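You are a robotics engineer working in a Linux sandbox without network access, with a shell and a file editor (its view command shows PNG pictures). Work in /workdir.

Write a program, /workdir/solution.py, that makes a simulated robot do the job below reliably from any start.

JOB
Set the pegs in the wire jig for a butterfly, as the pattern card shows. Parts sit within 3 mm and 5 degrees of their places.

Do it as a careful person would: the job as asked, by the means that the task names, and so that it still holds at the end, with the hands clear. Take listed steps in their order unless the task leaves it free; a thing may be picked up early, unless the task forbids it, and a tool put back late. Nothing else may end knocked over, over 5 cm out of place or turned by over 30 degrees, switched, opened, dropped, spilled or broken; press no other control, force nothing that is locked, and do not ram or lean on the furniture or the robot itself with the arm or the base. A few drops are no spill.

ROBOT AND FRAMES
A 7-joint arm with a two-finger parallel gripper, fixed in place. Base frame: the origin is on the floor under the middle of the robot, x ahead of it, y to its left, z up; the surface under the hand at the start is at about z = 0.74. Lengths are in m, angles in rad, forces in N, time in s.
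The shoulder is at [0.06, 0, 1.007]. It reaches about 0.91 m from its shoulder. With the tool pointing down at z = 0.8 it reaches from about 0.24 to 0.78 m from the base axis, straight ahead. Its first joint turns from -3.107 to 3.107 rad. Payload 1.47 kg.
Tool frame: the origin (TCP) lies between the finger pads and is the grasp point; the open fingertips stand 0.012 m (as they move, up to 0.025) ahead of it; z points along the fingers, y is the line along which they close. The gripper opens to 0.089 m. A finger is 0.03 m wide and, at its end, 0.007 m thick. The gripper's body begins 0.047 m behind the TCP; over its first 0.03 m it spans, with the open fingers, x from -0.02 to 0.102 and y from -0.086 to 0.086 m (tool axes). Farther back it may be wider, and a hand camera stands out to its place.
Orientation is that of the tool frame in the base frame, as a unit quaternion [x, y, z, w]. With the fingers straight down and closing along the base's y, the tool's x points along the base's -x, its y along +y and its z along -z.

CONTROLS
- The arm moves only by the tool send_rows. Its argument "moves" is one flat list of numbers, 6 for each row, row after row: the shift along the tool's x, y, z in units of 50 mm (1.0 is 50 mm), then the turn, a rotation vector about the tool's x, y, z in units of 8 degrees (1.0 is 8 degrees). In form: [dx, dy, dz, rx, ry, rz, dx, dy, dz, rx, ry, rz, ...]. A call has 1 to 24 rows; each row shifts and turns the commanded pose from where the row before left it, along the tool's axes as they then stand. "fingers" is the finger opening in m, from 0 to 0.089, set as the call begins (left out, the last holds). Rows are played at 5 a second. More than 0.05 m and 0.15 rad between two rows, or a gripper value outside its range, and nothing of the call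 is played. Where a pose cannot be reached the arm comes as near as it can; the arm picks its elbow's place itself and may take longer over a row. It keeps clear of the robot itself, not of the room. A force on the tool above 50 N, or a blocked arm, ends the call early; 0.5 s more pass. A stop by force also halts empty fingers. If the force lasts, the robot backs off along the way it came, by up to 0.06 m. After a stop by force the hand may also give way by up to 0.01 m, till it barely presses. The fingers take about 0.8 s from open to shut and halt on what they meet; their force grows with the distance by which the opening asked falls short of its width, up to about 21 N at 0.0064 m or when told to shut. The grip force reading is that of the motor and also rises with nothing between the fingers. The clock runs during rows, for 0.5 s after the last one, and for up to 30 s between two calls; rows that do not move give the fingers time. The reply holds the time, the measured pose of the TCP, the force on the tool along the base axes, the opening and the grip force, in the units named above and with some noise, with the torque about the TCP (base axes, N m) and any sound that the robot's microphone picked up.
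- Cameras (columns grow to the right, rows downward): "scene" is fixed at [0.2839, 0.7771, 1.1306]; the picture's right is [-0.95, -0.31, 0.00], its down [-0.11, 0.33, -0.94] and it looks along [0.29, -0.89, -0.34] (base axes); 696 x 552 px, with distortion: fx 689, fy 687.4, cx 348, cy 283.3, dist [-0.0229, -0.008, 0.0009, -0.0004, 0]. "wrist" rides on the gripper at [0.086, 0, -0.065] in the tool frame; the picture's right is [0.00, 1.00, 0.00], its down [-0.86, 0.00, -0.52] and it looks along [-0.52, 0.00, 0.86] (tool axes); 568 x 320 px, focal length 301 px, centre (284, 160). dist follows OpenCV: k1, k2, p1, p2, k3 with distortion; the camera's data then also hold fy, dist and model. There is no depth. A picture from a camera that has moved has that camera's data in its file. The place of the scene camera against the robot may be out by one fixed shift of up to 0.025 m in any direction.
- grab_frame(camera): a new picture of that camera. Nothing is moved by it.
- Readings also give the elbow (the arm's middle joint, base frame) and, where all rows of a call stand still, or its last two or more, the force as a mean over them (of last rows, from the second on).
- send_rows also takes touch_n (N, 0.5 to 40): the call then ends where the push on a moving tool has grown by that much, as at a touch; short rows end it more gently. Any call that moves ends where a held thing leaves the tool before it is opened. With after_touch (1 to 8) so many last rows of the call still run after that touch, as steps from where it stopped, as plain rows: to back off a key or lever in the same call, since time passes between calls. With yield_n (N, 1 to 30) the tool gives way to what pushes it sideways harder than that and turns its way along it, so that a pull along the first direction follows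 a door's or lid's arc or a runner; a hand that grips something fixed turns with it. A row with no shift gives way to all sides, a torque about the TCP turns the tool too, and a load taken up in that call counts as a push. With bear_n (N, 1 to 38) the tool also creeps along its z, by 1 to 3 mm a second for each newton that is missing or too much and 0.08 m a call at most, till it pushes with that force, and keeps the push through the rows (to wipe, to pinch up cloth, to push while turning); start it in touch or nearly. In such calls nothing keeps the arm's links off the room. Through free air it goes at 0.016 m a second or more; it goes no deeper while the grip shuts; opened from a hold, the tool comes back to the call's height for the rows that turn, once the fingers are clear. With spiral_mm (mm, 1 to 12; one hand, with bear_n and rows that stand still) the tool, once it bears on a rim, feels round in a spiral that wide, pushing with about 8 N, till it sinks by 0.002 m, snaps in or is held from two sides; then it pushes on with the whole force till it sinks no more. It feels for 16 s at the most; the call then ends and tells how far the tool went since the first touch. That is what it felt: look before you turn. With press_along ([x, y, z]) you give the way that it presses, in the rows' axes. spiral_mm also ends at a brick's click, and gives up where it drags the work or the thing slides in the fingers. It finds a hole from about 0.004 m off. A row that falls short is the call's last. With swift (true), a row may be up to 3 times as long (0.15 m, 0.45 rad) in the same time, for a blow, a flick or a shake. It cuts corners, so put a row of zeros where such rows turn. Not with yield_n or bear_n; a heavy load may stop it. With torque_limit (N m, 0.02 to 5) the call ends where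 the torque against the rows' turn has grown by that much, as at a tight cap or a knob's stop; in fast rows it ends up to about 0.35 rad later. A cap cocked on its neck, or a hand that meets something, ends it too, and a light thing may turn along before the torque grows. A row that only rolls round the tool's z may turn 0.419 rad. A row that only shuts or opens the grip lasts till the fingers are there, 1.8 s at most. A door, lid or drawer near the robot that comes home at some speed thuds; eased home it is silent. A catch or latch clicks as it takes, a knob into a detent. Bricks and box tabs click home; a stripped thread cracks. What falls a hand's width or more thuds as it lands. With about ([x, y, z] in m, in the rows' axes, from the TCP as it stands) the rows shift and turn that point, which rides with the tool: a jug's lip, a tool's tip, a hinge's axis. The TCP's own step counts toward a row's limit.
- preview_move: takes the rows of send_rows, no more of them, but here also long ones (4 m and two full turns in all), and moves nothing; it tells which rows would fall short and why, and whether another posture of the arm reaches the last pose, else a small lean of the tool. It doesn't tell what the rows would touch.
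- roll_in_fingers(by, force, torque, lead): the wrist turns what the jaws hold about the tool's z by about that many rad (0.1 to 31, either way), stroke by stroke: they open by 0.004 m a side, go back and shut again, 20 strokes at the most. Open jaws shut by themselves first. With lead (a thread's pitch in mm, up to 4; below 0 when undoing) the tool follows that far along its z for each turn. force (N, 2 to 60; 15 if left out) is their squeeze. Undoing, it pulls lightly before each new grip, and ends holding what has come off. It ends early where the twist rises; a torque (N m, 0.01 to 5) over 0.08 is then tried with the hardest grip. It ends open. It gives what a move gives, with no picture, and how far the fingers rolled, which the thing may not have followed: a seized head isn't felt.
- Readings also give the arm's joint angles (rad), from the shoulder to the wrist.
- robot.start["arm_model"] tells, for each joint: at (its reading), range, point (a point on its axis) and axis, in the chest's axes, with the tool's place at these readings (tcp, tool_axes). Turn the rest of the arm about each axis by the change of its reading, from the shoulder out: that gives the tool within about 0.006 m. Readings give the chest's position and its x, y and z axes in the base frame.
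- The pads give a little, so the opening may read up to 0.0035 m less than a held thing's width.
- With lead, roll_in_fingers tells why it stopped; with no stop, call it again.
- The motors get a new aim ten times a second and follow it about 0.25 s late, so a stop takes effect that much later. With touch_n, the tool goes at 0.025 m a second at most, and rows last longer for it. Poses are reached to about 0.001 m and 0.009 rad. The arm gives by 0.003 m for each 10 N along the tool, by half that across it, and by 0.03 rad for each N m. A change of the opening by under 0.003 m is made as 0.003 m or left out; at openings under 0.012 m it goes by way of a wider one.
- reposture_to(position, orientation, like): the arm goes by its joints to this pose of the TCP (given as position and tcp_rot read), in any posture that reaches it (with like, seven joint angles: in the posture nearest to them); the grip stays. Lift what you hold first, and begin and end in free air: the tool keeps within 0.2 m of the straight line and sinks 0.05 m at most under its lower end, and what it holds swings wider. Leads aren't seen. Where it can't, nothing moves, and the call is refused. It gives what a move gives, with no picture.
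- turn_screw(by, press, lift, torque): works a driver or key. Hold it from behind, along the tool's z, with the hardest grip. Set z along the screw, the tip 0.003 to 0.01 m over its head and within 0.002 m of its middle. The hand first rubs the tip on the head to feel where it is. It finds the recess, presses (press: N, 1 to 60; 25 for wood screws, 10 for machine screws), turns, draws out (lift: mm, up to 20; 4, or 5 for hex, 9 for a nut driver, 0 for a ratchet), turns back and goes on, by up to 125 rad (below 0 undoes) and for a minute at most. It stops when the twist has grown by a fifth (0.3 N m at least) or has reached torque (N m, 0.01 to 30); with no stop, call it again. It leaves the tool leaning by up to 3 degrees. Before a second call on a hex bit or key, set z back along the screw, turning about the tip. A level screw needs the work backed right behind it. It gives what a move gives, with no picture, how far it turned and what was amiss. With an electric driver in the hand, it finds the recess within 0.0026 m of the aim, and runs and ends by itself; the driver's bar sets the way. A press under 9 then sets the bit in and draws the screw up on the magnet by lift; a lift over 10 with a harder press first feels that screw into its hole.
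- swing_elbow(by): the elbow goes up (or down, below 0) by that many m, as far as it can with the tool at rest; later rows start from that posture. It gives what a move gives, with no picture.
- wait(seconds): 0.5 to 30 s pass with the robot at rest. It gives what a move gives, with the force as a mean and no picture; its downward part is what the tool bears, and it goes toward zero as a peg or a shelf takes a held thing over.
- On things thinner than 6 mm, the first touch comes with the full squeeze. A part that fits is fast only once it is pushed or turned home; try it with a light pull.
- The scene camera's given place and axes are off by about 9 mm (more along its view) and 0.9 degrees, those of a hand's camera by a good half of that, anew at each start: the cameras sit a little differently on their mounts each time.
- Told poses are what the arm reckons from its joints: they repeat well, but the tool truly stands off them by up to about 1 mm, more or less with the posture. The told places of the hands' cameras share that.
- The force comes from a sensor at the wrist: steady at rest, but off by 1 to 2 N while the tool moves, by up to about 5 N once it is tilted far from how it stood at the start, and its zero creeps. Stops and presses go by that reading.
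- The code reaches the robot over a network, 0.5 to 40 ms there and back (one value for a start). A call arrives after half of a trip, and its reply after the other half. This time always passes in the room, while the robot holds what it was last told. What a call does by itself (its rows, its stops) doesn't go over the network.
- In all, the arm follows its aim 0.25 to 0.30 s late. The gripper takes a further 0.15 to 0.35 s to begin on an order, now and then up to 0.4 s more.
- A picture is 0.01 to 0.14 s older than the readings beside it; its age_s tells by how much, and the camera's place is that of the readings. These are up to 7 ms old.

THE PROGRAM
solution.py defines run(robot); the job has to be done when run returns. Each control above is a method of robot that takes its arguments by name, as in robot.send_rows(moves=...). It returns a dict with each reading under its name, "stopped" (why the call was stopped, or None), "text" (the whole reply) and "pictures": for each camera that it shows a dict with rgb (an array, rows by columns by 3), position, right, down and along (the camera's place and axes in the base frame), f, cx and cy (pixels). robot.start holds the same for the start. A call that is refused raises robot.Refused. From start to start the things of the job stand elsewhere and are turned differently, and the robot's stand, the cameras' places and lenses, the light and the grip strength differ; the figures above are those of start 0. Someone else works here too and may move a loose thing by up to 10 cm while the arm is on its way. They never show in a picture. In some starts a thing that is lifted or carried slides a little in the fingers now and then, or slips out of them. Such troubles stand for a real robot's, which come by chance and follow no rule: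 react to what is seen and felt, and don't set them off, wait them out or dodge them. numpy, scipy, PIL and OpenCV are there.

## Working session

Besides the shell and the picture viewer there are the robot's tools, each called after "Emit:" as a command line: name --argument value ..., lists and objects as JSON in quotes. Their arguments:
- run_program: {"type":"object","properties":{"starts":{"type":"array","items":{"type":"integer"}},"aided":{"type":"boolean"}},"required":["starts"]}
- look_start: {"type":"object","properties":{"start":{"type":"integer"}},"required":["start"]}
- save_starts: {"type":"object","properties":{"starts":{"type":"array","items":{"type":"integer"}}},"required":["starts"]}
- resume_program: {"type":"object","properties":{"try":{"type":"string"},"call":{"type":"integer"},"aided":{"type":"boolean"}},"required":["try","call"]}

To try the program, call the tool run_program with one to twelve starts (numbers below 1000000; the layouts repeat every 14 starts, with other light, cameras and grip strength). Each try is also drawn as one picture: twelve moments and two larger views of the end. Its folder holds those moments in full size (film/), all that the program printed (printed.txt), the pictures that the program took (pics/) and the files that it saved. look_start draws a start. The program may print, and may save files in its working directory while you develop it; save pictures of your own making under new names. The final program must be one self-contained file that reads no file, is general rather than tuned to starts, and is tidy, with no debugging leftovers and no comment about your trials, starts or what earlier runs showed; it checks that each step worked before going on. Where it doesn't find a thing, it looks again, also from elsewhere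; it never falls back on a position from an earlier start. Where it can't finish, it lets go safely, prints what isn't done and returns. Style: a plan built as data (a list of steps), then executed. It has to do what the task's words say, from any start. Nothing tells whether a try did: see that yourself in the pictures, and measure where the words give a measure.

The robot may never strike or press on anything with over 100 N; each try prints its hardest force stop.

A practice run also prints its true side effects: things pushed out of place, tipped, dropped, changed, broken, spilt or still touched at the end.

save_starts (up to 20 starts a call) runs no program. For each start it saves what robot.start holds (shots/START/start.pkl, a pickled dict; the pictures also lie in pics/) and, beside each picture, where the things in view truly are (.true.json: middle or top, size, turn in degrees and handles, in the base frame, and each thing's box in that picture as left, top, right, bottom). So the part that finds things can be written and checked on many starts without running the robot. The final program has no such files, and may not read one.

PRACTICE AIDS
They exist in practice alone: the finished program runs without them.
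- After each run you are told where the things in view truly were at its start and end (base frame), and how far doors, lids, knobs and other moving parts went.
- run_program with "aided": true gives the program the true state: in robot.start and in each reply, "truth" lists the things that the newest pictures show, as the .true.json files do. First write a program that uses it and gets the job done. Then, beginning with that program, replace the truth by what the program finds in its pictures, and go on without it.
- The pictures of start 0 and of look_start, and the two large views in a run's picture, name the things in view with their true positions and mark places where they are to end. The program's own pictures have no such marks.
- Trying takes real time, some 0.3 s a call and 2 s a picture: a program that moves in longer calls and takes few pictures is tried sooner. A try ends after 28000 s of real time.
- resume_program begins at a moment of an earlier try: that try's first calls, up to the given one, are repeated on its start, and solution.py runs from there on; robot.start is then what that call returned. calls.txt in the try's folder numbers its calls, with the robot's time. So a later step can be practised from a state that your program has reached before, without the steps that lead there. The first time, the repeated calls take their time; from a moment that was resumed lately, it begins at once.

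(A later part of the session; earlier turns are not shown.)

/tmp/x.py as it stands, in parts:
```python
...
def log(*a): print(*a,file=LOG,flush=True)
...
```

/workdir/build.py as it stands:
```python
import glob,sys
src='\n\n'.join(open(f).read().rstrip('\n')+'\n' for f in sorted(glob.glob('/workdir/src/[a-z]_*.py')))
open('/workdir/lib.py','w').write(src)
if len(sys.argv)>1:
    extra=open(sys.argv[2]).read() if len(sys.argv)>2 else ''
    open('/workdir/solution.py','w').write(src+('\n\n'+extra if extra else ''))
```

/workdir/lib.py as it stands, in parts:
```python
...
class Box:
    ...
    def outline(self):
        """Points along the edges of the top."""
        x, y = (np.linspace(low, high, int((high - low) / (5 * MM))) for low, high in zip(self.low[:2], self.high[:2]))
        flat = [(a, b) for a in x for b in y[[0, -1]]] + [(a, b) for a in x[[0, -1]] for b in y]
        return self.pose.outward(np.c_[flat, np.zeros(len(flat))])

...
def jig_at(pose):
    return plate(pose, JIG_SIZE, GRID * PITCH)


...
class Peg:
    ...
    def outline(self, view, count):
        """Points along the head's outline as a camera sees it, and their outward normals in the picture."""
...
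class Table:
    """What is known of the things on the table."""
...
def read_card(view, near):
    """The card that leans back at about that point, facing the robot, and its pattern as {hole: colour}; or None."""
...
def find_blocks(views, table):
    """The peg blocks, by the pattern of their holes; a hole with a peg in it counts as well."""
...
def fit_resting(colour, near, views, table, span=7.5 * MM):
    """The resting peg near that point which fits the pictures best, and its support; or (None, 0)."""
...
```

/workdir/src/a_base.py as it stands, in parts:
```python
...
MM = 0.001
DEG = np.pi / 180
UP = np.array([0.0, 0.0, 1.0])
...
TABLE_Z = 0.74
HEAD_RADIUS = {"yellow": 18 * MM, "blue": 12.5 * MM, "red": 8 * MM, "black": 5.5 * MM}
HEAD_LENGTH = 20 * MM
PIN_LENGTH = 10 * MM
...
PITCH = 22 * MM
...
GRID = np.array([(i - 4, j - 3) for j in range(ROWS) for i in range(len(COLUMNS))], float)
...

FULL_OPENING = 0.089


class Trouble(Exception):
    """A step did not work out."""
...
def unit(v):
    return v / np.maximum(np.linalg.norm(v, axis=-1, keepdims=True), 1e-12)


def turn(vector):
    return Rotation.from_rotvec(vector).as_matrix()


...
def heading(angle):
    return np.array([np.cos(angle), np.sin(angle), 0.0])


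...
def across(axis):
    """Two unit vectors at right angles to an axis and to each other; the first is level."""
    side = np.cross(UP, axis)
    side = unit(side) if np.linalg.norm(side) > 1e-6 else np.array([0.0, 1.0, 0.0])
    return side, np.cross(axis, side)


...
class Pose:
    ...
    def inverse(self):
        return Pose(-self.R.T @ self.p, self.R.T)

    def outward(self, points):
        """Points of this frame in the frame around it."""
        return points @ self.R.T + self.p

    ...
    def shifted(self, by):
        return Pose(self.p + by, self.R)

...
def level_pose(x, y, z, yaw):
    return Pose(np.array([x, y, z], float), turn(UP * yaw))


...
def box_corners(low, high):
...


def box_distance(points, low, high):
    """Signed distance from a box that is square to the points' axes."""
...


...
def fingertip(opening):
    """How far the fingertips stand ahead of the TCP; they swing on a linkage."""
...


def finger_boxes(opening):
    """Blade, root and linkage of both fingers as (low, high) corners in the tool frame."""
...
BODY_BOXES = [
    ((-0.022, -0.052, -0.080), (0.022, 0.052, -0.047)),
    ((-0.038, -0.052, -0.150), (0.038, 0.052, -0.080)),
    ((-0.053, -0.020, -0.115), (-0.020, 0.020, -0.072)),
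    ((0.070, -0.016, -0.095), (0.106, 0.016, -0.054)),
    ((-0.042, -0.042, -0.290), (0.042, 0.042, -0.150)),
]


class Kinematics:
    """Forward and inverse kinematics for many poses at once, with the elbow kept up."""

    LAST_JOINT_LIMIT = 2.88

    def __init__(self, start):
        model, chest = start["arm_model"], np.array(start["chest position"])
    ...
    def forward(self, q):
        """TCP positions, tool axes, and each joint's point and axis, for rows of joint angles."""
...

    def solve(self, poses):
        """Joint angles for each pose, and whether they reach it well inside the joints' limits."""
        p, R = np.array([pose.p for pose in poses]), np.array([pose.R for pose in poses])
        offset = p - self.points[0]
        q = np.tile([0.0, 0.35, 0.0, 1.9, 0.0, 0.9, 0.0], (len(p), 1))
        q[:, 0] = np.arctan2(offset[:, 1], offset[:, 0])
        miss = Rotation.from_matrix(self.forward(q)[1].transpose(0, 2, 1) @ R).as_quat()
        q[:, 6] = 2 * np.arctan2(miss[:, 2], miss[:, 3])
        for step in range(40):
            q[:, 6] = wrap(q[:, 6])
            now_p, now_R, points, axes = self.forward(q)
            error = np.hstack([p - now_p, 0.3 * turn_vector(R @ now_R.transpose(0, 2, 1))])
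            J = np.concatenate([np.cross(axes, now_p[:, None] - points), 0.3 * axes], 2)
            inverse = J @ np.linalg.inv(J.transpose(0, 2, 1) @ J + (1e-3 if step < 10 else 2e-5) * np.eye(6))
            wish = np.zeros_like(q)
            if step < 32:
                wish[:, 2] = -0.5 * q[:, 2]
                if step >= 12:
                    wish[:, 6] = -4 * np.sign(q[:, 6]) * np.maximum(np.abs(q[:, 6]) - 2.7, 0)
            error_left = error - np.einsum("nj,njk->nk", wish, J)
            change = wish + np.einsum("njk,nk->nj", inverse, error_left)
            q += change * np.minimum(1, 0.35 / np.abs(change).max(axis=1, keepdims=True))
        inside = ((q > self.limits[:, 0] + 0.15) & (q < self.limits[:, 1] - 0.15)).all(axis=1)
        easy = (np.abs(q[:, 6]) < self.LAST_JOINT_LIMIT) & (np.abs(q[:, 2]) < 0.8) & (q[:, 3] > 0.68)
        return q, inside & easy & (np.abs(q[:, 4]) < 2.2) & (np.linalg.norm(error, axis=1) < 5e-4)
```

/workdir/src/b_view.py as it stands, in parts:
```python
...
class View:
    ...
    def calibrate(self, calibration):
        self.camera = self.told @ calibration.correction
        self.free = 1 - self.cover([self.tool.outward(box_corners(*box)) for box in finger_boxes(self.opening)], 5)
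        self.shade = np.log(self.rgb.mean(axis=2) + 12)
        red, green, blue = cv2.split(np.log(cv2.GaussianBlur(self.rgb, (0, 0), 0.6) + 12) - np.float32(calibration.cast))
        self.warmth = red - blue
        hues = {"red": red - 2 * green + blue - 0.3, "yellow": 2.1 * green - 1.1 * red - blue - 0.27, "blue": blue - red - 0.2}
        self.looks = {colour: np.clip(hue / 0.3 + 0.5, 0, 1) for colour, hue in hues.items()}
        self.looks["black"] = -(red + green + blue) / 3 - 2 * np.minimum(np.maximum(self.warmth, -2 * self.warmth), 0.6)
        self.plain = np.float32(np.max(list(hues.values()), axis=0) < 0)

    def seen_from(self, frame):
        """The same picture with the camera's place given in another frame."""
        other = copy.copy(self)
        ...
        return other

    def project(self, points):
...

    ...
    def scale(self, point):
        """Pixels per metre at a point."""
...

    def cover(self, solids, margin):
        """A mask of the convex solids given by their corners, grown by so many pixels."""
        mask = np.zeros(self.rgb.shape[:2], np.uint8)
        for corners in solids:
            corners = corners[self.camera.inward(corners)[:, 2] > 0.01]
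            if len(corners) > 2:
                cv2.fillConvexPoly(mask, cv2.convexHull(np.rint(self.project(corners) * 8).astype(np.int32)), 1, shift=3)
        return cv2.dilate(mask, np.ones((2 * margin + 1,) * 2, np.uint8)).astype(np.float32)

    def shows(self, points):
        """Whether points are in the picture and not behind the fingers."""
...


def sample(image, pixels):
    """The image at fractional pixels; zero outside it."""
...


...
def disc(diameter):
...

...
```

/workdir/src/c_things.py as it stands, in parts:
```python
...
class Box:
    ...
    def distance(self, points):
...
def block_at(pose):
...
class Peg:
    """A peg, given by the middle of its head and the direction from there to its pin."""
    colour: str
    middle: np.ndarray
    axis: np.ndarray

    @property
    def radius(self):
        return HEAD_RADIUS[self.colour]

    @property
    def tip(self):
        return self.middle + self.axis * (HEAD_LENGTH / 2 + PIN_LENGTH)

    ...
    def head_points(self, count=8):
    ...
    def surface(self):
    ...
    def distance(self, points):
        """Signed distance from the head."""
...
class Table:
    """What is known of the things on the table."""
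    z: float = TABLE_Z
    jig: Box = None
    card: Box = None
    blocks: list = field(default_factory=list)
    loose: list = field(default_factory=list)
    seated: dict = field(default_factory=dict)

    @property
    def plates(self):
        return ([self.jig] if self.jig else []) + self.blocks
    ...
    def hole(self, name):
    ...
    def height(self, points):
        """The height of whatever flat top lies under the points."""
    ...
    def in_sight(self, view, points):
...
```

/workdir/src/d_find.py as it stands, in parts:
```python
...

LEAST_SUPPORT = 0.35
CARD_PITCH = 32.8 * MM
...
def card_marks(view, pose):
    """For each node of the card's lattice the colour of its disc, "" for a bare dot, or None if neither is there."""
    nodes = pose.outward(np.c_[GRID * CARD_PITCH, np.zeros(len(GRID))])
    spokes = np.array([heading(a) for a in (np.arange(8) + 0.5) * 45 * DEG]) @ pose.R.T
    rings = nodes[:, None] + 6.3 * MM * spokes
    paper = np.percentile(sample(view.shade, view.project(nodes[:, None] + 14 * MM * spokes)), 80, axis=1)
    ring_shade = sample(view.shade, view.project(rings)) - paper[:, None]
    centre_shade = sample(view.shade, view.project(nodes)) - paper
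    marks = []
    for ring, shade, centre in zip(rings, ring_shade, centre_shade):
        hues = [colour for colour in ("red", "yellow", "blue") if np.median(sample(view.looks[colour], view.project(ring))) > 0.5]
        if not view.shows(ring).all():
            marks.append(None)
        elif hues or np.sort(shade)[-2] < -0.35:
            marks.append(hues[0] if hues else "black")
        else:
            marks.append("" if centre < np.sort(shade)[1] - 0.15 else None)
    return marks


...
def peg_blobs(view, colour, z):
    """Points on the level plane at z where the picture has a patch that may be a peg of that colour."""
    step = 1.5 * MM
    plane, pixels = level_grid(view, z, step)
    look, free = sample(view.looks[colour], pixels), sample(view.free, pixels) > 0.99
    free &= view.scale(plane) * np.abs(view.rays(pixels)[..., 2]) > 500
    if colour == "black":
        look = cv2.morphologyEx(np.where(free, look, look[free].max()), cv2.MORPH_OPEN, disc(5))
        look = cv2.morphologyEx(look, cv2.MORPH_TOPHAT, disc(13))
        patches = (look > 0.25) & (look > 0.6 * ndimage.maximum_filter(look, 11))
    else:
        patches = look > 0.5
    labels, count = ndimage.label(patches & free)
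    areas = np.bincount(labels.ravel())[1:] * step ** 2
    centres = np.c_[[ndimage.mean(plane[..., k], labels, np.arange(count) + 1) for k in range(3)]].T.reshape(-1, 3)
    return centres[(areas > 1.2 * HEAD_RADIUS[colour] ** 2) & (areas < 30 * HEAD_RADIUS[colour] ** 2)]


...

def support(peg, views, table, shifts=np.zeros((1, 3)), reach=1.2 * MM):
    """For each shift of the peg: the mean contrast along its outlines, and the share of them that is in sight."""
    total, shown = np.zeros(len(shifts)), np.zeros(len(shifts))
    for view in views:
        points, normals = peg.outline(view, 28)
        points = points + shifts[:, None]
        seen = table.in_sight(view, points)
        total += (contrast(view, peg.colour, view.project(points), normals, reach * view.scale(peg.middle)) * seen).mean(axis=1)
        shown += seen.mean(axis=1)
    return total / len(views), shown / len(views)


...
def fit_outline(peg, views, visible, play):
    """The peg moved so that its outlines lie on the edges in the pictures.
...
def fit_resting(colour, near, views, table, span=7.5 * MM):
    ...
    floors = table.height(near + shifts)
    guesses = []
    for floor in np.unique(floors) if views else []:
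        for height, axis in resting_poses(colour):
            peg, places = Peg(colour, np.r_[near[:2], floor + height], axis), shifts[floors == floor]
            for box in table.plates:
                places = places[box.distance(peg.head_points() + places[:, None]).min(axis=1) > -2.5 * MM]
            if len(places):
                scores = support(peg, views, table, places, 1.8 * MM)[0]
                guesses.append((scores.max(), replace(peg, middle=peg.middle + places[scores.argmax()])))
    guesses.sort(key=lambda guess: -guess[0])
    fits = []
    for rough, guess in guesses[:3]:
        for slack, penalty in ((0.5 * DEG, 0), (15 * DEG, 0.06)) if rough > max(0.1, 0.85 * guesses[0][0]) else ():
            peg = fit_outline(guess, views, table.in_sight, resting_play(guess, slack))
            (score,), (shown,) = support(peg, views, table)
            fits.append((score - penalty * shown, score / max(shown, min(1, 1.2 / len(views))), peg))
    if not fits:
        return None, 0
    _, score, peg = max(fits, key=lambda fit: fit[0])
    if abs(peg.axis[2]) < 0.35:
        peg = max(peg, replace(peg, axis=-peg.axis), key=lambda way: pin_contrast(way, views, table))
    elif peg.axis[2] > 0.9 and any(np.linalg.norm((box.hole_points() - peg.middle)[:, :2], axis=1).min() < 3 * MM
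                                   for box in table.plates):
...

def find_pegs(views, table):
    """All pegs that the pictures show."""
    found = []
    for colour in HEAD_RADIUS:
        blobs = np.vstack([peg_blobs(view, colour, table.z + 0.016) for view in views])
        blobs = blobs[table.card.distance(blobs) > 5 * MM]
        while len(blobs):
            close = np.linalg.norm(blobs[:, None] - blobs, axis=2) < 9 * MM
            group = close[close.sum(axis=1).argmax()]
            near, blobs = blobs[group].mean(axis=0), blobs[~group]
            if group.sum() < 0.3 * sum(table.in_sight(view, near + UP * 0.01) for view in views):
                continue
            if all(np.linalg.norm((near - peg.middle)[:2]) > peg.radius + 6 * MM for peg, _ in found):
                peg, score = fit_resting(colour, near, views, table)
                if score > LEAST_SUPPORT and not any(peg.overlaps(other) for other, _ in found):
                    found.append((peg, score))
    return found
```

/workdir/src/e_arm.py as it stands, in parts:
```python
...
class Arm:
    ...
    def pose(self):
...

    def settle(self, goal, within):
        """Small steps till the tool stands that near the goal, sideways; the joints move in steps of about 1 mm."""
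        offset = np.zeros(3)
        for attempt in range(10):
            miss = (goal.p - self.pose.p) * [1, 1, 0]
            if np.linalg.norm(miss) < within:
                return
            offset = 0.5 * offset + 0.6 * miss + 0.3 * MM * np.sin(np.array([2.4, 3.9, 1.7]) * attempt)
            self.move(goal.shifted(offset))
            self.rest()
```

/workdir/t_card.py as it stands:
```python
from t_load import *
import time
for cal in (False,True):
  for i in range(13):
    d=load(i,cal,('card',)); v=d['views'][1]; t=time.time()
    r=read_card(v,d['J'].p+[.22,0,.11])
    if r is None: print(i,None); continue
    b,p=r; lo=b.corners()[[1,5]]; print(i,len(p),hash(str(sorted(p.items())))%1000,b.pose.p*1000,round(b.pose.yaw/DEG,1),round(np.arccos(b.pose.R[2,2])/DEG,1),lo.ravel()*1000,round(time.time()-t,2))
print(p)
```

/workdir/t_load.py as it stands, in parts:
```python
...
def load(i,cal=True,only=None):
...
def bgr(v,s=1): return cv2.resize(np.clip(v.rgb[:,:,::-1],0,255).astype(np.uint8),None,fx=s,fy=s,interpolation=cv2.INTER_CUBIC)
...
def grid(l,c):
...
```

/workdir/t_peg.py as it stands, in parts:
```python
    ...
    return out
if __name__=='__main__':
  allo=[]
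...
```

```bash
cd /workdir; cat > t_show.py <<'E'
from t_load import *
def crop(v,peg,col=(0,255,0),size=26*MM,N=150,look=False):
    c=v.project(peg.middle); s=N/(2*size*v.scale(peg.middle))
    M=np.array([[s,0,N/2-s*c[0]],[0,s,N/2-s*c[1]]])
    src=bgr(v)
    if look:
        L=v.looks[peg.colour]
        if peg.colour=='black': L=(L-sample(L,c[None])[0])/1.5+0.8
        src=np.repeat((np.clip(L,0,1)*255).astype(np.uint8)[...,None],3,2)
    im=cv2.warpAffine(src,M,(N,N),flags=cv2.INTER_CUBIC)
    for u in list(v.project(peg.outline(v,30)[0]))+[v.project(peg.tip)]:
        cv2.circle(im,tuple(np.rint((M@np.r_[u,1])*16).astype(int)),12,col,-1,shift=4)
    return im
if __name__=='__main__':
  rows=[]
  for i,col,c in [(2,'blue',[0.615,-0.174]),(4,'blue',[0.664,-0.23]),(4,'red',[0.658,0.336]),(8,'black',[0.764,0.22]),(10,'yellow',[0.616,0.39]),(10,'blue',[.661,-.018]),(6,'black',[.80175,.12044])]:
    d=load(i,True,('card','side','block'))
    tb=Table(z=d['J'].p[2]-.016,jig=jig_at(d['J'])); tb.card=read_card(d['views'][1],d['J'].p+[.22,0,.11])[0]
    vs=[v for v in d['views'][2:] if v]; tb.blocks=find_blocks(vs,tb)
    p,s=fit_resting(col,np.r_[c,.756],vs,tb); print(i,s,p.middle*1000,p.tilt/DEG)
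    vs=[v for v in vs if v.shows(np.r_[c,.756])][:5]
    r=[crop(v,p) for v in vs]+[crop(v,p,look=True) for v in vs]
    rows+=r+[r[0]*0]*(10-len(r))
  cv2.imwrite('v/a.png',grid(rows,10))
E
python3 t_show.py
```

```text
2 0.8161495327949524 [ 614.05 -172.78  761.14] 12.013702631649121
4 0.8695866018533707 [ 664.4  -229.09  759.13] 6.672774549321926
4 0.713478334248066 [662.83 337.77 748.79] 179.46428014051816
8 0.8334909116520601 [764.17 220.13 759.64] 0.22411320020104486
10 0.8968535810709 [614.94 389.62 773.44] 14.475487680593227
10 0.8027264873186747 [665.85 -14.08 751.81] 179.93967679493227
6 0.6600520169898255 [799.65 122.1  761.03] 27.930219073770427
```

View /workdir/v/a.png

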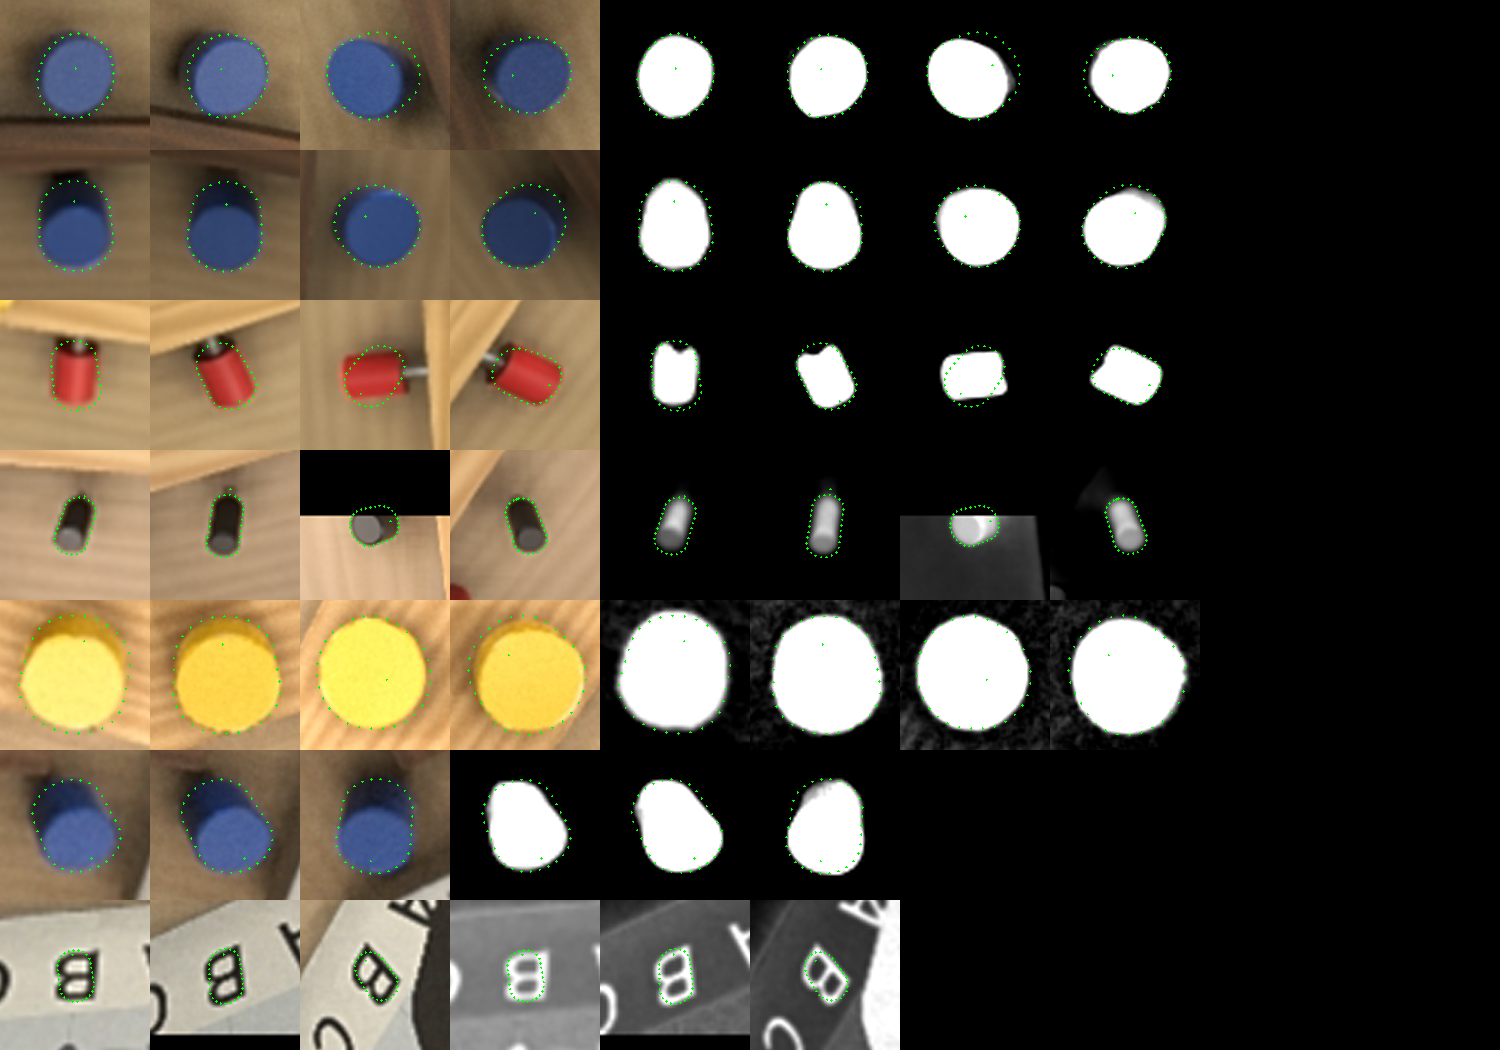

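```bash
cd /workdir; cat > t_wall.py <<'E'
from t_load import *
ims=[]
for i in range(13):
    d=load(i,True,('card',)); v=d['views'][1]
    xs=np.arange(1.3,0.5,-.004); ys=np.arange(0,-.9,-.004)
    P=np.stack(np.broadcast_arrays(xs[:,None],ys,.74),-1)
    im=np.ascontiguousarray(sample(v.rgb,v.project(P))[...,::-1]).astype(np.uint8)
    for y in (-.5,-.6,-.7): cv2.line(im,(int(-y/.004),0),(int(-y/.004),200),(0,0,255),1)
    ims.append(im)
cv2.imwrite('v/a.png',grid(ims,5))
E
python3 t_wall.py
```

```text
(no output)
```

View /workdir/v/a.png

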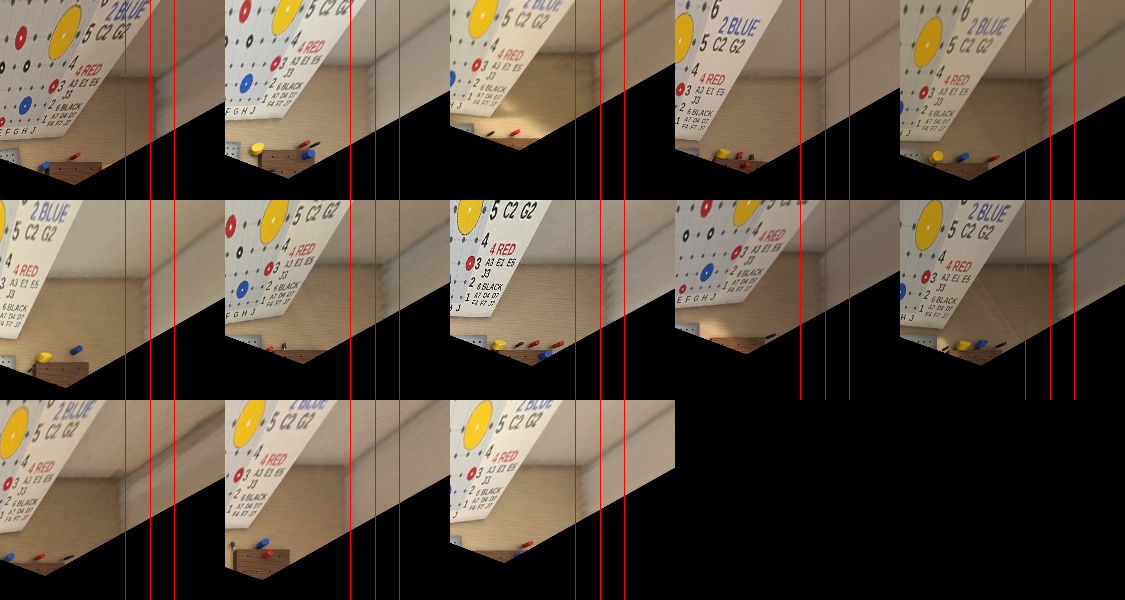

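```bash
cd /workdir
python3 - <<'E'
s=open('/workdir/src/a_base.py').read()
a=s.index('    def solve(self, poses)')
s=s[:a]+'''    def solve(self, poses):
        """Joint angles for each pose, and whether they reach it well inside the joints' limits."""
        p, R = np.array([pose.p for pose in poses]), np.array([pose.R for pose in poses])
        (bent, bent_ok), (raised, raised_ok) = (self.descend(p, R, wrist) for wrist in (0.9, -0.6))
        better = raised_ok & (~bent_ok | (np.abs(raised[:, 4]) < np.abs(bent[:, 4]) - 0.1))
        return np.where(better[:, None], raised, bent), bent_ok | raised_ok

    def descend(self, p, R, wrist):
        """Damped least squares, from a posture with the wrist bent by that much."""
        offset = p - self.points[0]
        q = np.tile([0.0, 0.35, 0.0, 1.9, 0.0, wrist, 0.0], (len(p), 1))
'''+s[s.index("        q[:, 0] = np.arctan2(offset"):]
s=s.replace('''    ((-0.042, -0.042, -0.290), (0.042, 0.042, -0.150)),
]
''','''    ((-0.042, -0.042, -0.290), (0.042, 0.042, -0.150)),
]


def hand_corners(opening):
    """The points of the hand that would meet a flat face first; the fingertips' corners are rounded."""
    corners = np.vstack([box_corners(*box) for box in finger_boxes(opening) + BODY_BOXES])
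    front = corners[:, 2] == corners[:, 2].max()
    return np.vstack([corners[~front], corners[front] - 2 * MM * UP, corners[front] * [13 / 15, 1, 1]])
''')
s=s.replace("FULL_OPENING = 0.089\n","FULL_OPENING = 0.089\nWORK_WIDTH = 0.52\n")
open('/workdir/src/a_base.py','w').write(s)

s=open('/workdir/src/b_view.py').read()
s=s.replace('''        self.looks = {colour: np.clip(hue / 0.3 + 0.5, 0, 1) for colour, hue in hues.items()}
        self.looks["black"] = -(red + green + blue) / 3 - 2 * np.minimum(np.maximum(self.warmth, -2 * self.warmth), 0.6)
''','''        self.hues = {colour: np.clip(hue / 0.3 + 0.5, 0, 1) for colour, hue in hues.items()}
        darkness = -(red + green + blue) / 3
        self.looks = dict(self.hues, blue=0.5 * darkness - 1.5 * np.clip(self.warmth, -0.3, 0.6),
                          black=darkness - 2 * np.minimum(np.maximum(self.warmth, -2 * self.warmth), 0.6))
''')
s=s.replace('''        self.free = 1 - self.cover([self.tool.outward(box_corners(*box)) for box in finger_boxes(self.opening)], 5)
''','''        self.fingers = self.cover([self.tool.outward(box_corners(*box)) for box in finger_boxes(self.opening)])
        self.free = 1 - cv2.dilate(self.fingers, np.ones((11, 11), np.uint8))
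''')
s=s.replace('''    def cover(self, solids, margin):
        """A mask of the convex solids given by their corners, grown by so many pixels."""''','''    def cover(self, solids):
        """A mask of the convex solids given by their corners."""''').replace("        return cv2.dilate(mask, np.ones((2 * margin + 1,) * 2, np.uint8)).astype(np.float32)","        return mask.astype(np.float32)")
s+='''

def colour_cast(views, jig):
    """The camera's colour cast, from the grey of the jig."""
    between = jig.outward(np.c_[(GRID + 0.5) * PITCH, np.zeros(len(GRID))])
    colours = np.log(np.vstack([sample(view.rgb, view.project(between[view.shows(between)])) for view in views]) + 12)
    return np.median(colours - colours.mean(axis=1, keepdims=True), axis=0)
'''
open('/workdir/src/b_view.py','w').write(s)

s=open('/workdir/src/d_find.py').read()
s=s.replace('hues = [colour for colour in ("red", "yellow", "blue") if np.median(sample(view.looks[colour], view.project(ring))) > 0.5]','hues = [colour for colour, hue in view.hues.items() if np.median(sample(hue, view.project(ring))) > 0.5]')
s=s.replace("look, free = sample(view.looks[colour], pixels), sample(view.free, pixels) > 0.99","look, free = sample(view.hues.get(colour, view.looks[colour]), pixels), sample(view.free, pixels) > 0.99")
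s=s.replace("(15 * DEG, 0.06)","(15 * DEG, 0.1)")
s=s.replace("blobs = blobs[table.card.distance(blobs) > 5 * MM]","blobs = blobs[(table.card.distance(blobs) > 15 * MM) & (np.abs(blobs - table.middle) < [0.33, 0.6, 1]).all(axis=1)]")
s=s.replace("def support(peg, views, table, shifts","def support(peg, views, visible, shifts").replace("seen = table.in_sight(view, points)\n        total += (contrast","seen = visible(view, points)\n        total += (contrast")
s=s.replace("support(peg, views, table, places","support(peg, views, table.in_sight, places").replace("support(peg, views, table)","support(peg, views, table.in_sight)")
s=s.replace('''def find_pegs(views, table):
    """All pegs that the pictures show."""
    found = []
''','''def find_pegs(views, table, known):
    """The pegs that the pictures show besides the known ones."""
    found = list(known)
''').replace("for peg, _ in found)","for peg in found)").replace("for other, _ in found)","for other in found)").replace("found.append((peg, score))\n    return found\n","found.append(peg)\n    return found[len(known):]\n").replace("LEAST_SUPPORT = 0.35","LEAST_SUPPORT = 0.58")
s+='''

def agreement(peg, views, visible):
    """The mean contrast along those parts of the peg's outlines that are in sight; 0 if too little is."""
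    (score,), (shown,) = support(peg, views, visible)
    return score / max(shown, 0.4 / len(views))


def is_seated(peg, views, table):
    """Whether the pictures show that peg standing fully in its hole."""
    views = [view for view in views if table.in_sight(view, peg.head_points()).mean() > 0.6]
    if not views:
        return False
    fitted = fit_outline(peg, views, table.in_sight, np.eye(6, 3) * [0.3 * MM, 0.3 * MM, 2 * MM])
    return agreement(fitted, views, table.in_sight) > 0.5 and np.linalg.norm(fitted.middle - peg.middle) < 2.5 * MM


def beside_fingers(view, points):
    return sample(1 - cv2.dilate(view.fingers, disc(5)), view.project(points)) > 0.99


def fit_held(held, view):
    """The peg in the tool's frame as the picture shows it between the fingers, and how well it agrees."""
    view = view.seen_from(view.tool)
    steps = np.arange(-9, 9.1, 1.5) * MM
    shifts = np.array([(x, 0, z) for x in steps for z in steps])
    guesses = []
    for swing in np.arange(-48, 49, 8) * DEG:
        peg = replace(held, axis=turn([0, swing, 0]) @ held.axis)
        scores, shown = support(peg, [view], beside_fingers, shifts, 1.5 * MM)
        scores = scores / np.maximum(shown, 0.35) - 12 * np.linalg.norm(shifts, axis=1) - 0.25 * abs(swing)
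        guesses.append((scores.max(), replace(peg, middle=peg.middle + shifts[scores.argmax()])))
    guess = max(guesses, key=lambda guess: guess[0])[1]
    peg = fit_outline(guess, [view], beside_fingers, np.diag([1 * MM, 0.3 * MM, 0.5 * MM, 0, 2 * DEG, 0])[:, [0, 1, 2, 4]])
    return peg, agreement(peg, [view], beside_fingers)
'''
open('/workdir/src/d_find.py','w').write(s)

s=open('/workdir/src/c_things.py').read()
s=s.replace("    z: float = TABLE_Z\n","    middle: np.ndarray\n    z: float = TABLE_Z\n")
open('/workdir/src/c_things.py','w').write(s)
s=open('/workdir/src/e_arm.py').read()
s=s[:s.index('\n    def settle')]
open('/workdir/src/e_arm.py','w').write(s)
E
cat > src/f_plan.py <<'E'
# ---------------------------------------------------------------- planning grips and ways

CRUISE = 60 * MM
GRIP_PLAY = 10 * MM


def stacked(poses, points):
    """The tool's points in the base frame, for each of the poses."""
    return np.array([pose.outward(points) for pose in poses])


def body_points(opening, held):
    return hand_corners(opening) if held is None else np.vstack([hand_corners(opening), held.surface()])


def clearance(poses, opening, table, boxes, pegs=()):
    """For each pose of the tool, how far the hand stays from the boxes, the pegs and the sides of the work area."""
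    corners = stacked(poses, hand_corners(opening))
    room = WORK_WIDTH - np.abs(corners[..., 1] - table.middle[1]).max(axis=1)
    for box in boxes:
        room = np.minimum(room, box.distance(corners).min(axis=1))
    points = np.vstack([box.outline() for box in boxes] + [peg.surface() for peg in pegs] + [np.zeros((1, 3))])
    local = np.array([pose.inward(points) for pose in poses])
    for low, high in finger_boxes(opening) + BODY_BOXES:
        near = np.nonzero(((local > np.array(low) - 0.03) & (local < np.array(high) + 0.03)).all(axis=2))
        np.minimum.at(room, near[0], box_distance(local[near], low, high))
    return room


def aloft(pose, opening, held, table):
    """The pose lifted till the hand and what it holds are above everything on the table."""
    return pose.shifted(UP * max(0, table.z + CRUISE - pose.outward(body_points(opening, held))[:, 2].min()))


def in_free_air(poses, opening, held, table, slack=10 * MM):
    """For each pose, whether the hand and what it holds are above the things on the table and clear of the card."""
    points, card = stacked(poses, body_points(opening, held)), [table.card] if table.card else []
    free = (points[..., 2].min(axis=1) > table.z + CRUISE - slack) & (clearance(poses, opening, table, card) > 20 * MM - slack)
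    return free & (table.card.distance(points).min(axis=1) > 20 * MM - slack) if card else free


def find_way(kinematics, start, goal, opening, held, table, depth=4):
    """Stops on the way between two (pose, joints), so that the joints' straight paths stay in free air."""
    positions, axes = kinematics.forward(np.linspace(start[1], goal[1], 15))[:2]
    poses = [Pose(p, R) for p, R in zip(positions, axes)]
    if in_free_air(poses[1:-1], opening, held, table).all():
        return [goal]
    between = aloft(Pose((start[0].p + goal[0].p) / 2, axes[7]), opening, held, table)
    inward = -unit(between.p * [1, 1, 0])
    options = [between.shifted(UP * up + inward * back) for back in (0, 0.03, -0.05, 0.07, 0.13) for up in (0.01, 0.05)]
    joints, reached = kinematics.solve(options)
    usable = np.flatnonzero(reached & in_free_air(options, opening, held, table, 0))
    if not depth or not len(usable):
        raise Trouble("there is no free way for the arm")
    stop = options[usable[0]], joints[usable[0]]
    return (find_way(kinematics, start, stop, opening, held, table, depth - 1)
            + find_way(kinematics, stop, goal, opening, held, table, depth - 1))


def tool_pose(peg, held, closing):
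    """The tool's pose at which the held peg is where this peg is, with the fingers closing about along that line."""
    def frame(peg, y):
        x = unit(np.cross(y, peg.axis))
        return Pose(peg.middle, np.c_[x, np.cross(peg.axis, x), peg.axis])
    return frame(peg, closing) @ frame(held, np.array([0.0, 1.0, 0.0])).inverse()


def tool_poses(peg, held):
    """Such poses all round the peg's axis, as far as the fingers point more down than sideways."""
    side, other = across(peg.axis)
    poses = [tool_pose(peg, held, np.cos(roll) * side + np.sin(roll) * other) for roll in np.arange(0, 360, 15) * DEG]
    return [pose for pose in poses if pose.R[2, 2] < -np.cos(62 * DEG) and abs(pose.R[2, 1]) < np.sin(35 * DEG)]


def grips(colour, slant):
    """Ways to hold a peg with its pin at that angle to the fingers, as (cost, peg in the tool's frame)."""
    tip, axis = fingertip(2 * HEAD_RADIUS[colour]), np.array([np.sin(slant), 0, np.cos(slant)])
    middles = np.array([(x * MM, 0, tip - back * MM) for x in range(-12, 13, 2) for back in range(-4, 11)])
    line = middles[:, None] + axis * np.linspace(-0.5, 0.5, 41)[:, None] * HEAD_LENGTH
    between = (np.abs(line[..., 0]) < 14 * MM) & (line[..., 2] < tip - 0.3 * MM)
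    length = between.mean(axis=1) * HEAD_LENGTH
    depth = np.where(between, np.minimum(tip - line[..., 2], 15 * MM - np.abs(line[..., 0])), 0).max(axis=1)
    cost = (np.maximum(13 * MM - length, 0) / (5 * MM)) ** 2 + (np.maximum(6 * MM - depth, 0) / (3 * MM)) ** 2
    cost += 0.3 * (middles[:, 0] / (12 * MM)) ** 2
    return [(cost[i], Peg(colour, middles[i], axis)) for i in np.argsort(cost) if length[i] > 6.5 * MM and depth[i] > 3 * MM]


def fitting_grips(peg, goal, table):
    """A choice of grips that keep the fingers off the flat tops under the peg and under its goal, the best first."""
    corners, choice = hand_corners(2 * peg.radius), []
    for slant in np.arange(-180, 180, 15) * DEG:
        options = grips(peg.colour, slant)
        middles = np.array([held.middle for _, held in options])
        gaps, leans = [], 0
        for place in (peg, goal):
            poses = tool_poses(place, options[0][1])
            if poses:
                R = min(poses, key=lambda pose: pose.R[2, 2]).R
                gaps.append(place.middle[2] + (corners @ R[2]).min() - middles @ R[2] - table.height(place.middle))
                leans += lean_cost(R)
        if len(gaps) == 2:
            gap = np.min(gaps, axis=0)
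            costs = np.array([cost for cost, _ in options]) + 0.5 * np.maximum(1 - gap / (2.5 * MM), 0) ** 2
            kept = []
            for i in np.argsort(costs):
                if gap[i] > 0.8 * MM and all(np.linalg.norm(middles[i] - middles[k]) > 3.5 * MM for k in kept):
                    kept.append(i)
            choice += [(costs[i] + leans, costs[i], options[i][1]) for i in kept[:7]]
    return sorted(choice, key=lambda grip: grip[0])


def lean_cost(R):
    return (np.arccos(np.clip(-R[2, 2], -1, 1)) / (45 * DEG)) ** 2 + 2 * R[2, 1] ** 2


def rate_poses(kinematics, place, held, opening, table, others):
    """The usable tool poses for a held peg at that place, with their joint angles and their costs."""
    poses = tool_poses(place, held)
    poses = [pose for pose in poses if pose.outward(hand_corners(opening))[:, 2].min() > table.z + 0.5 * MM]
    if not poses:
        return [], np.zeros((0, 7)), np.zeros(0)
    room = np.minimum(clearance(poses, opening, table, table.boxes, others), 0.02)
    lifted = [aloft(pose, opening, held, table) for pose in poses]
    usable = (room > 1.5 * MM) & in_free_air(lifted, FULL_OPENING, held, table, 5 * MM)
    joints = np.zeros((len(poses), 7))
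    if usable.any():
        low, low_reached = kinematics.solve(poses + lifted)
        joints, high = np.split(low, 2)
        usable &= low_reached.reshape(2, -1).all(axis=0) & (np.abs(joints - high).max(axis=1) < 0.6)
    costs = np.array([lean_cost(pose.R) for pose in poses]) + 1.5 * np.maximum(1 - room / (7 * MM), 0) ** 2 - 10 * room + 0.2
    return [pose for pose, fine in zip(poses, usable) if fine], joints[usable], costs[usable]


@dataclass
class Carry:
    """How one peg gets from where it is to its goal with a single grip."""
    cost: float
    goal: Peg
    held: Peg
    opening: float
    pick: Pose
    place: Pose


def plan_carry(kinematics, peg, goal, table, limit=np.inf):
    """The cheapest carry of a peg to that goal, if there is one that costs less than the limit."""
    others, best = [other for other in table.pegs if other is not peg], None
    for least, grip_cost, held in fitting_grips(peg, goal, table):
        if least >= limit:
            break
        for play in (GRIP_PLAY, GRIP_PLAY / 2):
            opening = 2 * peg.radius + play
            picks, pick_joints, pick_costs = rate_poses(kinematics, peg, held, opening, table, others)
            if picks:
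                break
        else:
            continue
        places, place_joints, place_costs = rate_poses(kinematics, goal, held, 2 * peg.radius + GRIP_PLAY, table, others)
        costs = pick_costs[:, None] + place_costs + 0.1 * np.abs(pick_joints[:, None] - place_joints).max(axis=2)
        costs += grip_cost + (play < GRIP_PLAY)
        if costs.size and costs.min() < limit:
            i, k = np.unravel_index(costs.argmin(), costs.shape)
            limit, best = costs.min(), Carry(costs.min(), goal, held, opening, picks[i], places[k])
    return best


def free_spots(table, near):
    """Points on the bare table in front of the things, those with the most room and nearest to a point first."""
    spots = np.array([(table.middle[0] - back, table.middle[1] + y, table.z)
                      for back in (0.17, 0.21) for y in np.arange(-0.28, 0.29, 0.07)])
    room = np.min([thing.distance(spots) for thing in table.boxes + table.pegs], axis=0)
    return spots[np.argsort(np.maximum(0.07 - room, 0) * 20 + np.linalg.norm(spots - near, axis=1))]


def plan_step(kinematics, peg, seat, table):
    """The next carry for a peg: into its hole if one grip does that well, else to a spot where it is easier to take."""
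    seat = replace(seat, middle=seat.middle + 2 * MM * UP)
    best = plan_carry(kinematics, peg, seat, table)
    if best and best.cost < 4:
        return best
    spots, limit = free_spots(table, peg.middle)[:3], best.cost - 3 if best else np.inf
    goals = [Peg(peg.colour, spots[0] + UP * (PIN_LENGTH + HEAD_LENGTH / 2), -UP)]
    goals += [Peg(peg.colour, spot + UP * peg.radius, heading(np.arctan2(spot[1], spot[0]) + side * DEG))
              for spot in spots for side in (45, -45)]
    rest = replace(table, loose=[other for other in table.loose if other is not peg])
    for goal in goals:
        first = plan_carry(kinematics, peg, goal, table, limit)
        second = first and plan_carry(kinematics, goal, seat, rest, limit + 3 - first.cost)
        if second:
            limit, best = first.cost + second.cost - 4, first
    return best
E
cat > t_plan.py <<'E'
from t_load import *
import time,sys
def truth_table(d):
    tb=Table(d['J'].p,z=.74,jig=jig_at(level_pose(*d['J'].p[:2],.756,d['J'].yaw))); tb.card=read_card(d['views'][1],d['J'].p+[.22,0,.11])[0]
    B=[t for t in d['things'] if 'block' in t['name']]
    tb.blocks=[block_at(level_pose(*t['centre'][:2],.758,t['yaw']*DEG)) for t in B]
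    vs=[v for v in d['views'][2:] if v]
    for t in d['things']:
        if 'jig peg' in t['name']:
            col=t['name'].split()[0]; c=np.array(t['centre'])
            if t['tilt'] in(0,180): ax=-UP*np.cos(t['tilt']*DEG); tb.loose.append(Peg(col,c-5*MM*ax,ax))
            else:
                p,s=fit_resting(col,np.r_[c[:2],.756],vs,tb,9*MM); ax=unit(p.axis*[1,1,0])*np.sin(t['tilt']*DEG)-UP*np.cos(t['tilt']*DEG); tb.loose.append(Peg(col,c-5*MM*ax,ax))
    return tb
PAT={'E1': 'red', 'C2': 'blue', 'G2': 'blue', 'A3': 'red', 'J3': 'red', 'D4': 'black', 'F4': 'black', 'B5': 'yellow', 'E5': 'red', 'H5': 'yellow', 'A7': 'black', 'D7': 'black', 'F7': 'black', 'J7': 'black'}
if __name__=='__main__':
  for i in map(int,sys.argv[1:]):
    d=load(i,True,('card','block','peg')); tb=truth_table(d); K=Kinematics(d['start']); todo=dict(PAT); print('--',i)
    for peg in sorted(tb.loose,key=lambda p:p.tilt):
        name=[n for n,c in todo.items() if c==peg.colour][0]; todo.pop(name); line='%s %s t%d %s:'%(peg.colour[:3],(peg.middle[:2]*1000).round(),peg.tilt/DEG,name); n=0;big=False
        while True:
            t=time.time(); c=plan_step(K,peg,tb.seat(name,peg.colour),tb); n+=1
            if c is None or n>3: line+=' NONE'; big=True; tb.loose.remove(peg); break
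            line+=' [c%.1f g%d x%d b%d lean%d>%d o%d %.1fs]'%(c.cost,round(np.arctan2(c.held.axis[0],c.held.axis[2])/DEG),round(c.held.middle[0]*1000),round((fingertip(2*peg.radius)-c.held.middle[2])*1000),round(np.arccos(-c.pick.R[2,2].clip(-1,1))/DEG),round(np.arccos(-c.place.R[2,2].clip(-1,1))/DEG),round((c.opening-2*peg.radius)*1000),time.time()-t)
            big|=c.cost>1.5
            tb.loose.remove(peg)
            if tb.height(c.goal.middle)>.75: tb.seated[name]=peg.colour; break
            peg=c.goal; tb.loose.append(peg)
        if big or i==0: print(line)
E
python3 t_plan.py 0 5
```

```text
-- 0
blu [ 625. -158.] t0 C2: [c0.3 g0 x-4 b4 lean0>0 o10 1.4s]
blu [545. 357.] t0 G2: [c0.4 g0 x4 b4 lean0>0 o10 2.1s]
red [649. 350.] t0 E1: [c0.4 g0 x4 b4 lean0>0 o10 2.2s]
red [ 663. -276.] t0 A3: [c0.3 g0 x4 b4 lean0>0 o10 1.8s]
red [616. 180.] t0 J3: [c0.4 g0 x-2 b2 lean0>0 o10 1.5s]
bla [513. 313.] t0 D4: [c0.3 g0 x4 b4 lean0>0 o10 1.8s]
bla [ 518. -241.] t0 F4: [c0.4 g0 x-8 b5 lean0>0 o10 1.9s]
bla [661. 174.] t0 A7: [c0.3 g0 x4 b4 lean0>0 o10 1.8s]
bla [ 518. -311.] t0 D7: [c0.4 g0 x-8 b5 lean0>0 o10 2.0s]
yel [ 613. -395.] t37 B5: [c1.0 g30 x8 b4 lean7>30 o10 1.4s]
yel [657. 235.] t39 H5: [c1.0 g30 x8 b4 lean9>30 o10 2.4s]
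red [ 513. -274.] t90 E5: [c3.8 g30 x-6 b0 lean60>30 o10 0.2s]
bla [513. 223.] t90 F7: [c5.3 g30 x-8 b-2 lean60>30 o10 3.7s]
bla [ 513. -354.] t90 J7: [c5.4 g30 x-8 b-2 lean60>30 o10 3.7s]
-- 5
blu [604. 424.] t90 C2: [c0.3 g90 x4 b8 lean0>0 o10 2.5s] [c2.9 g-60 x-8 b1 lean30>60 o10 0.3s]
red [498. 327.] t90 J3: [c3.8 g30 x-6 b0 lean60>30 o10 0.2s]
red [508. 199.] t90 E5: [c3.8 g30 x-6 b0 lean60>30 o10 0.2s]
bla [ 513. -223.] t90 J7: [c5.4 g30 x-8 b-2 lean60>30 o10 3.7s]
blu [ 694. -292.] t180 G2: [c2.7 g-150 x-2 b1 lean30>60 o10 1.2s] [c2.9 g-60 x-8 b1 lean30>60 o10 0.3s]
```

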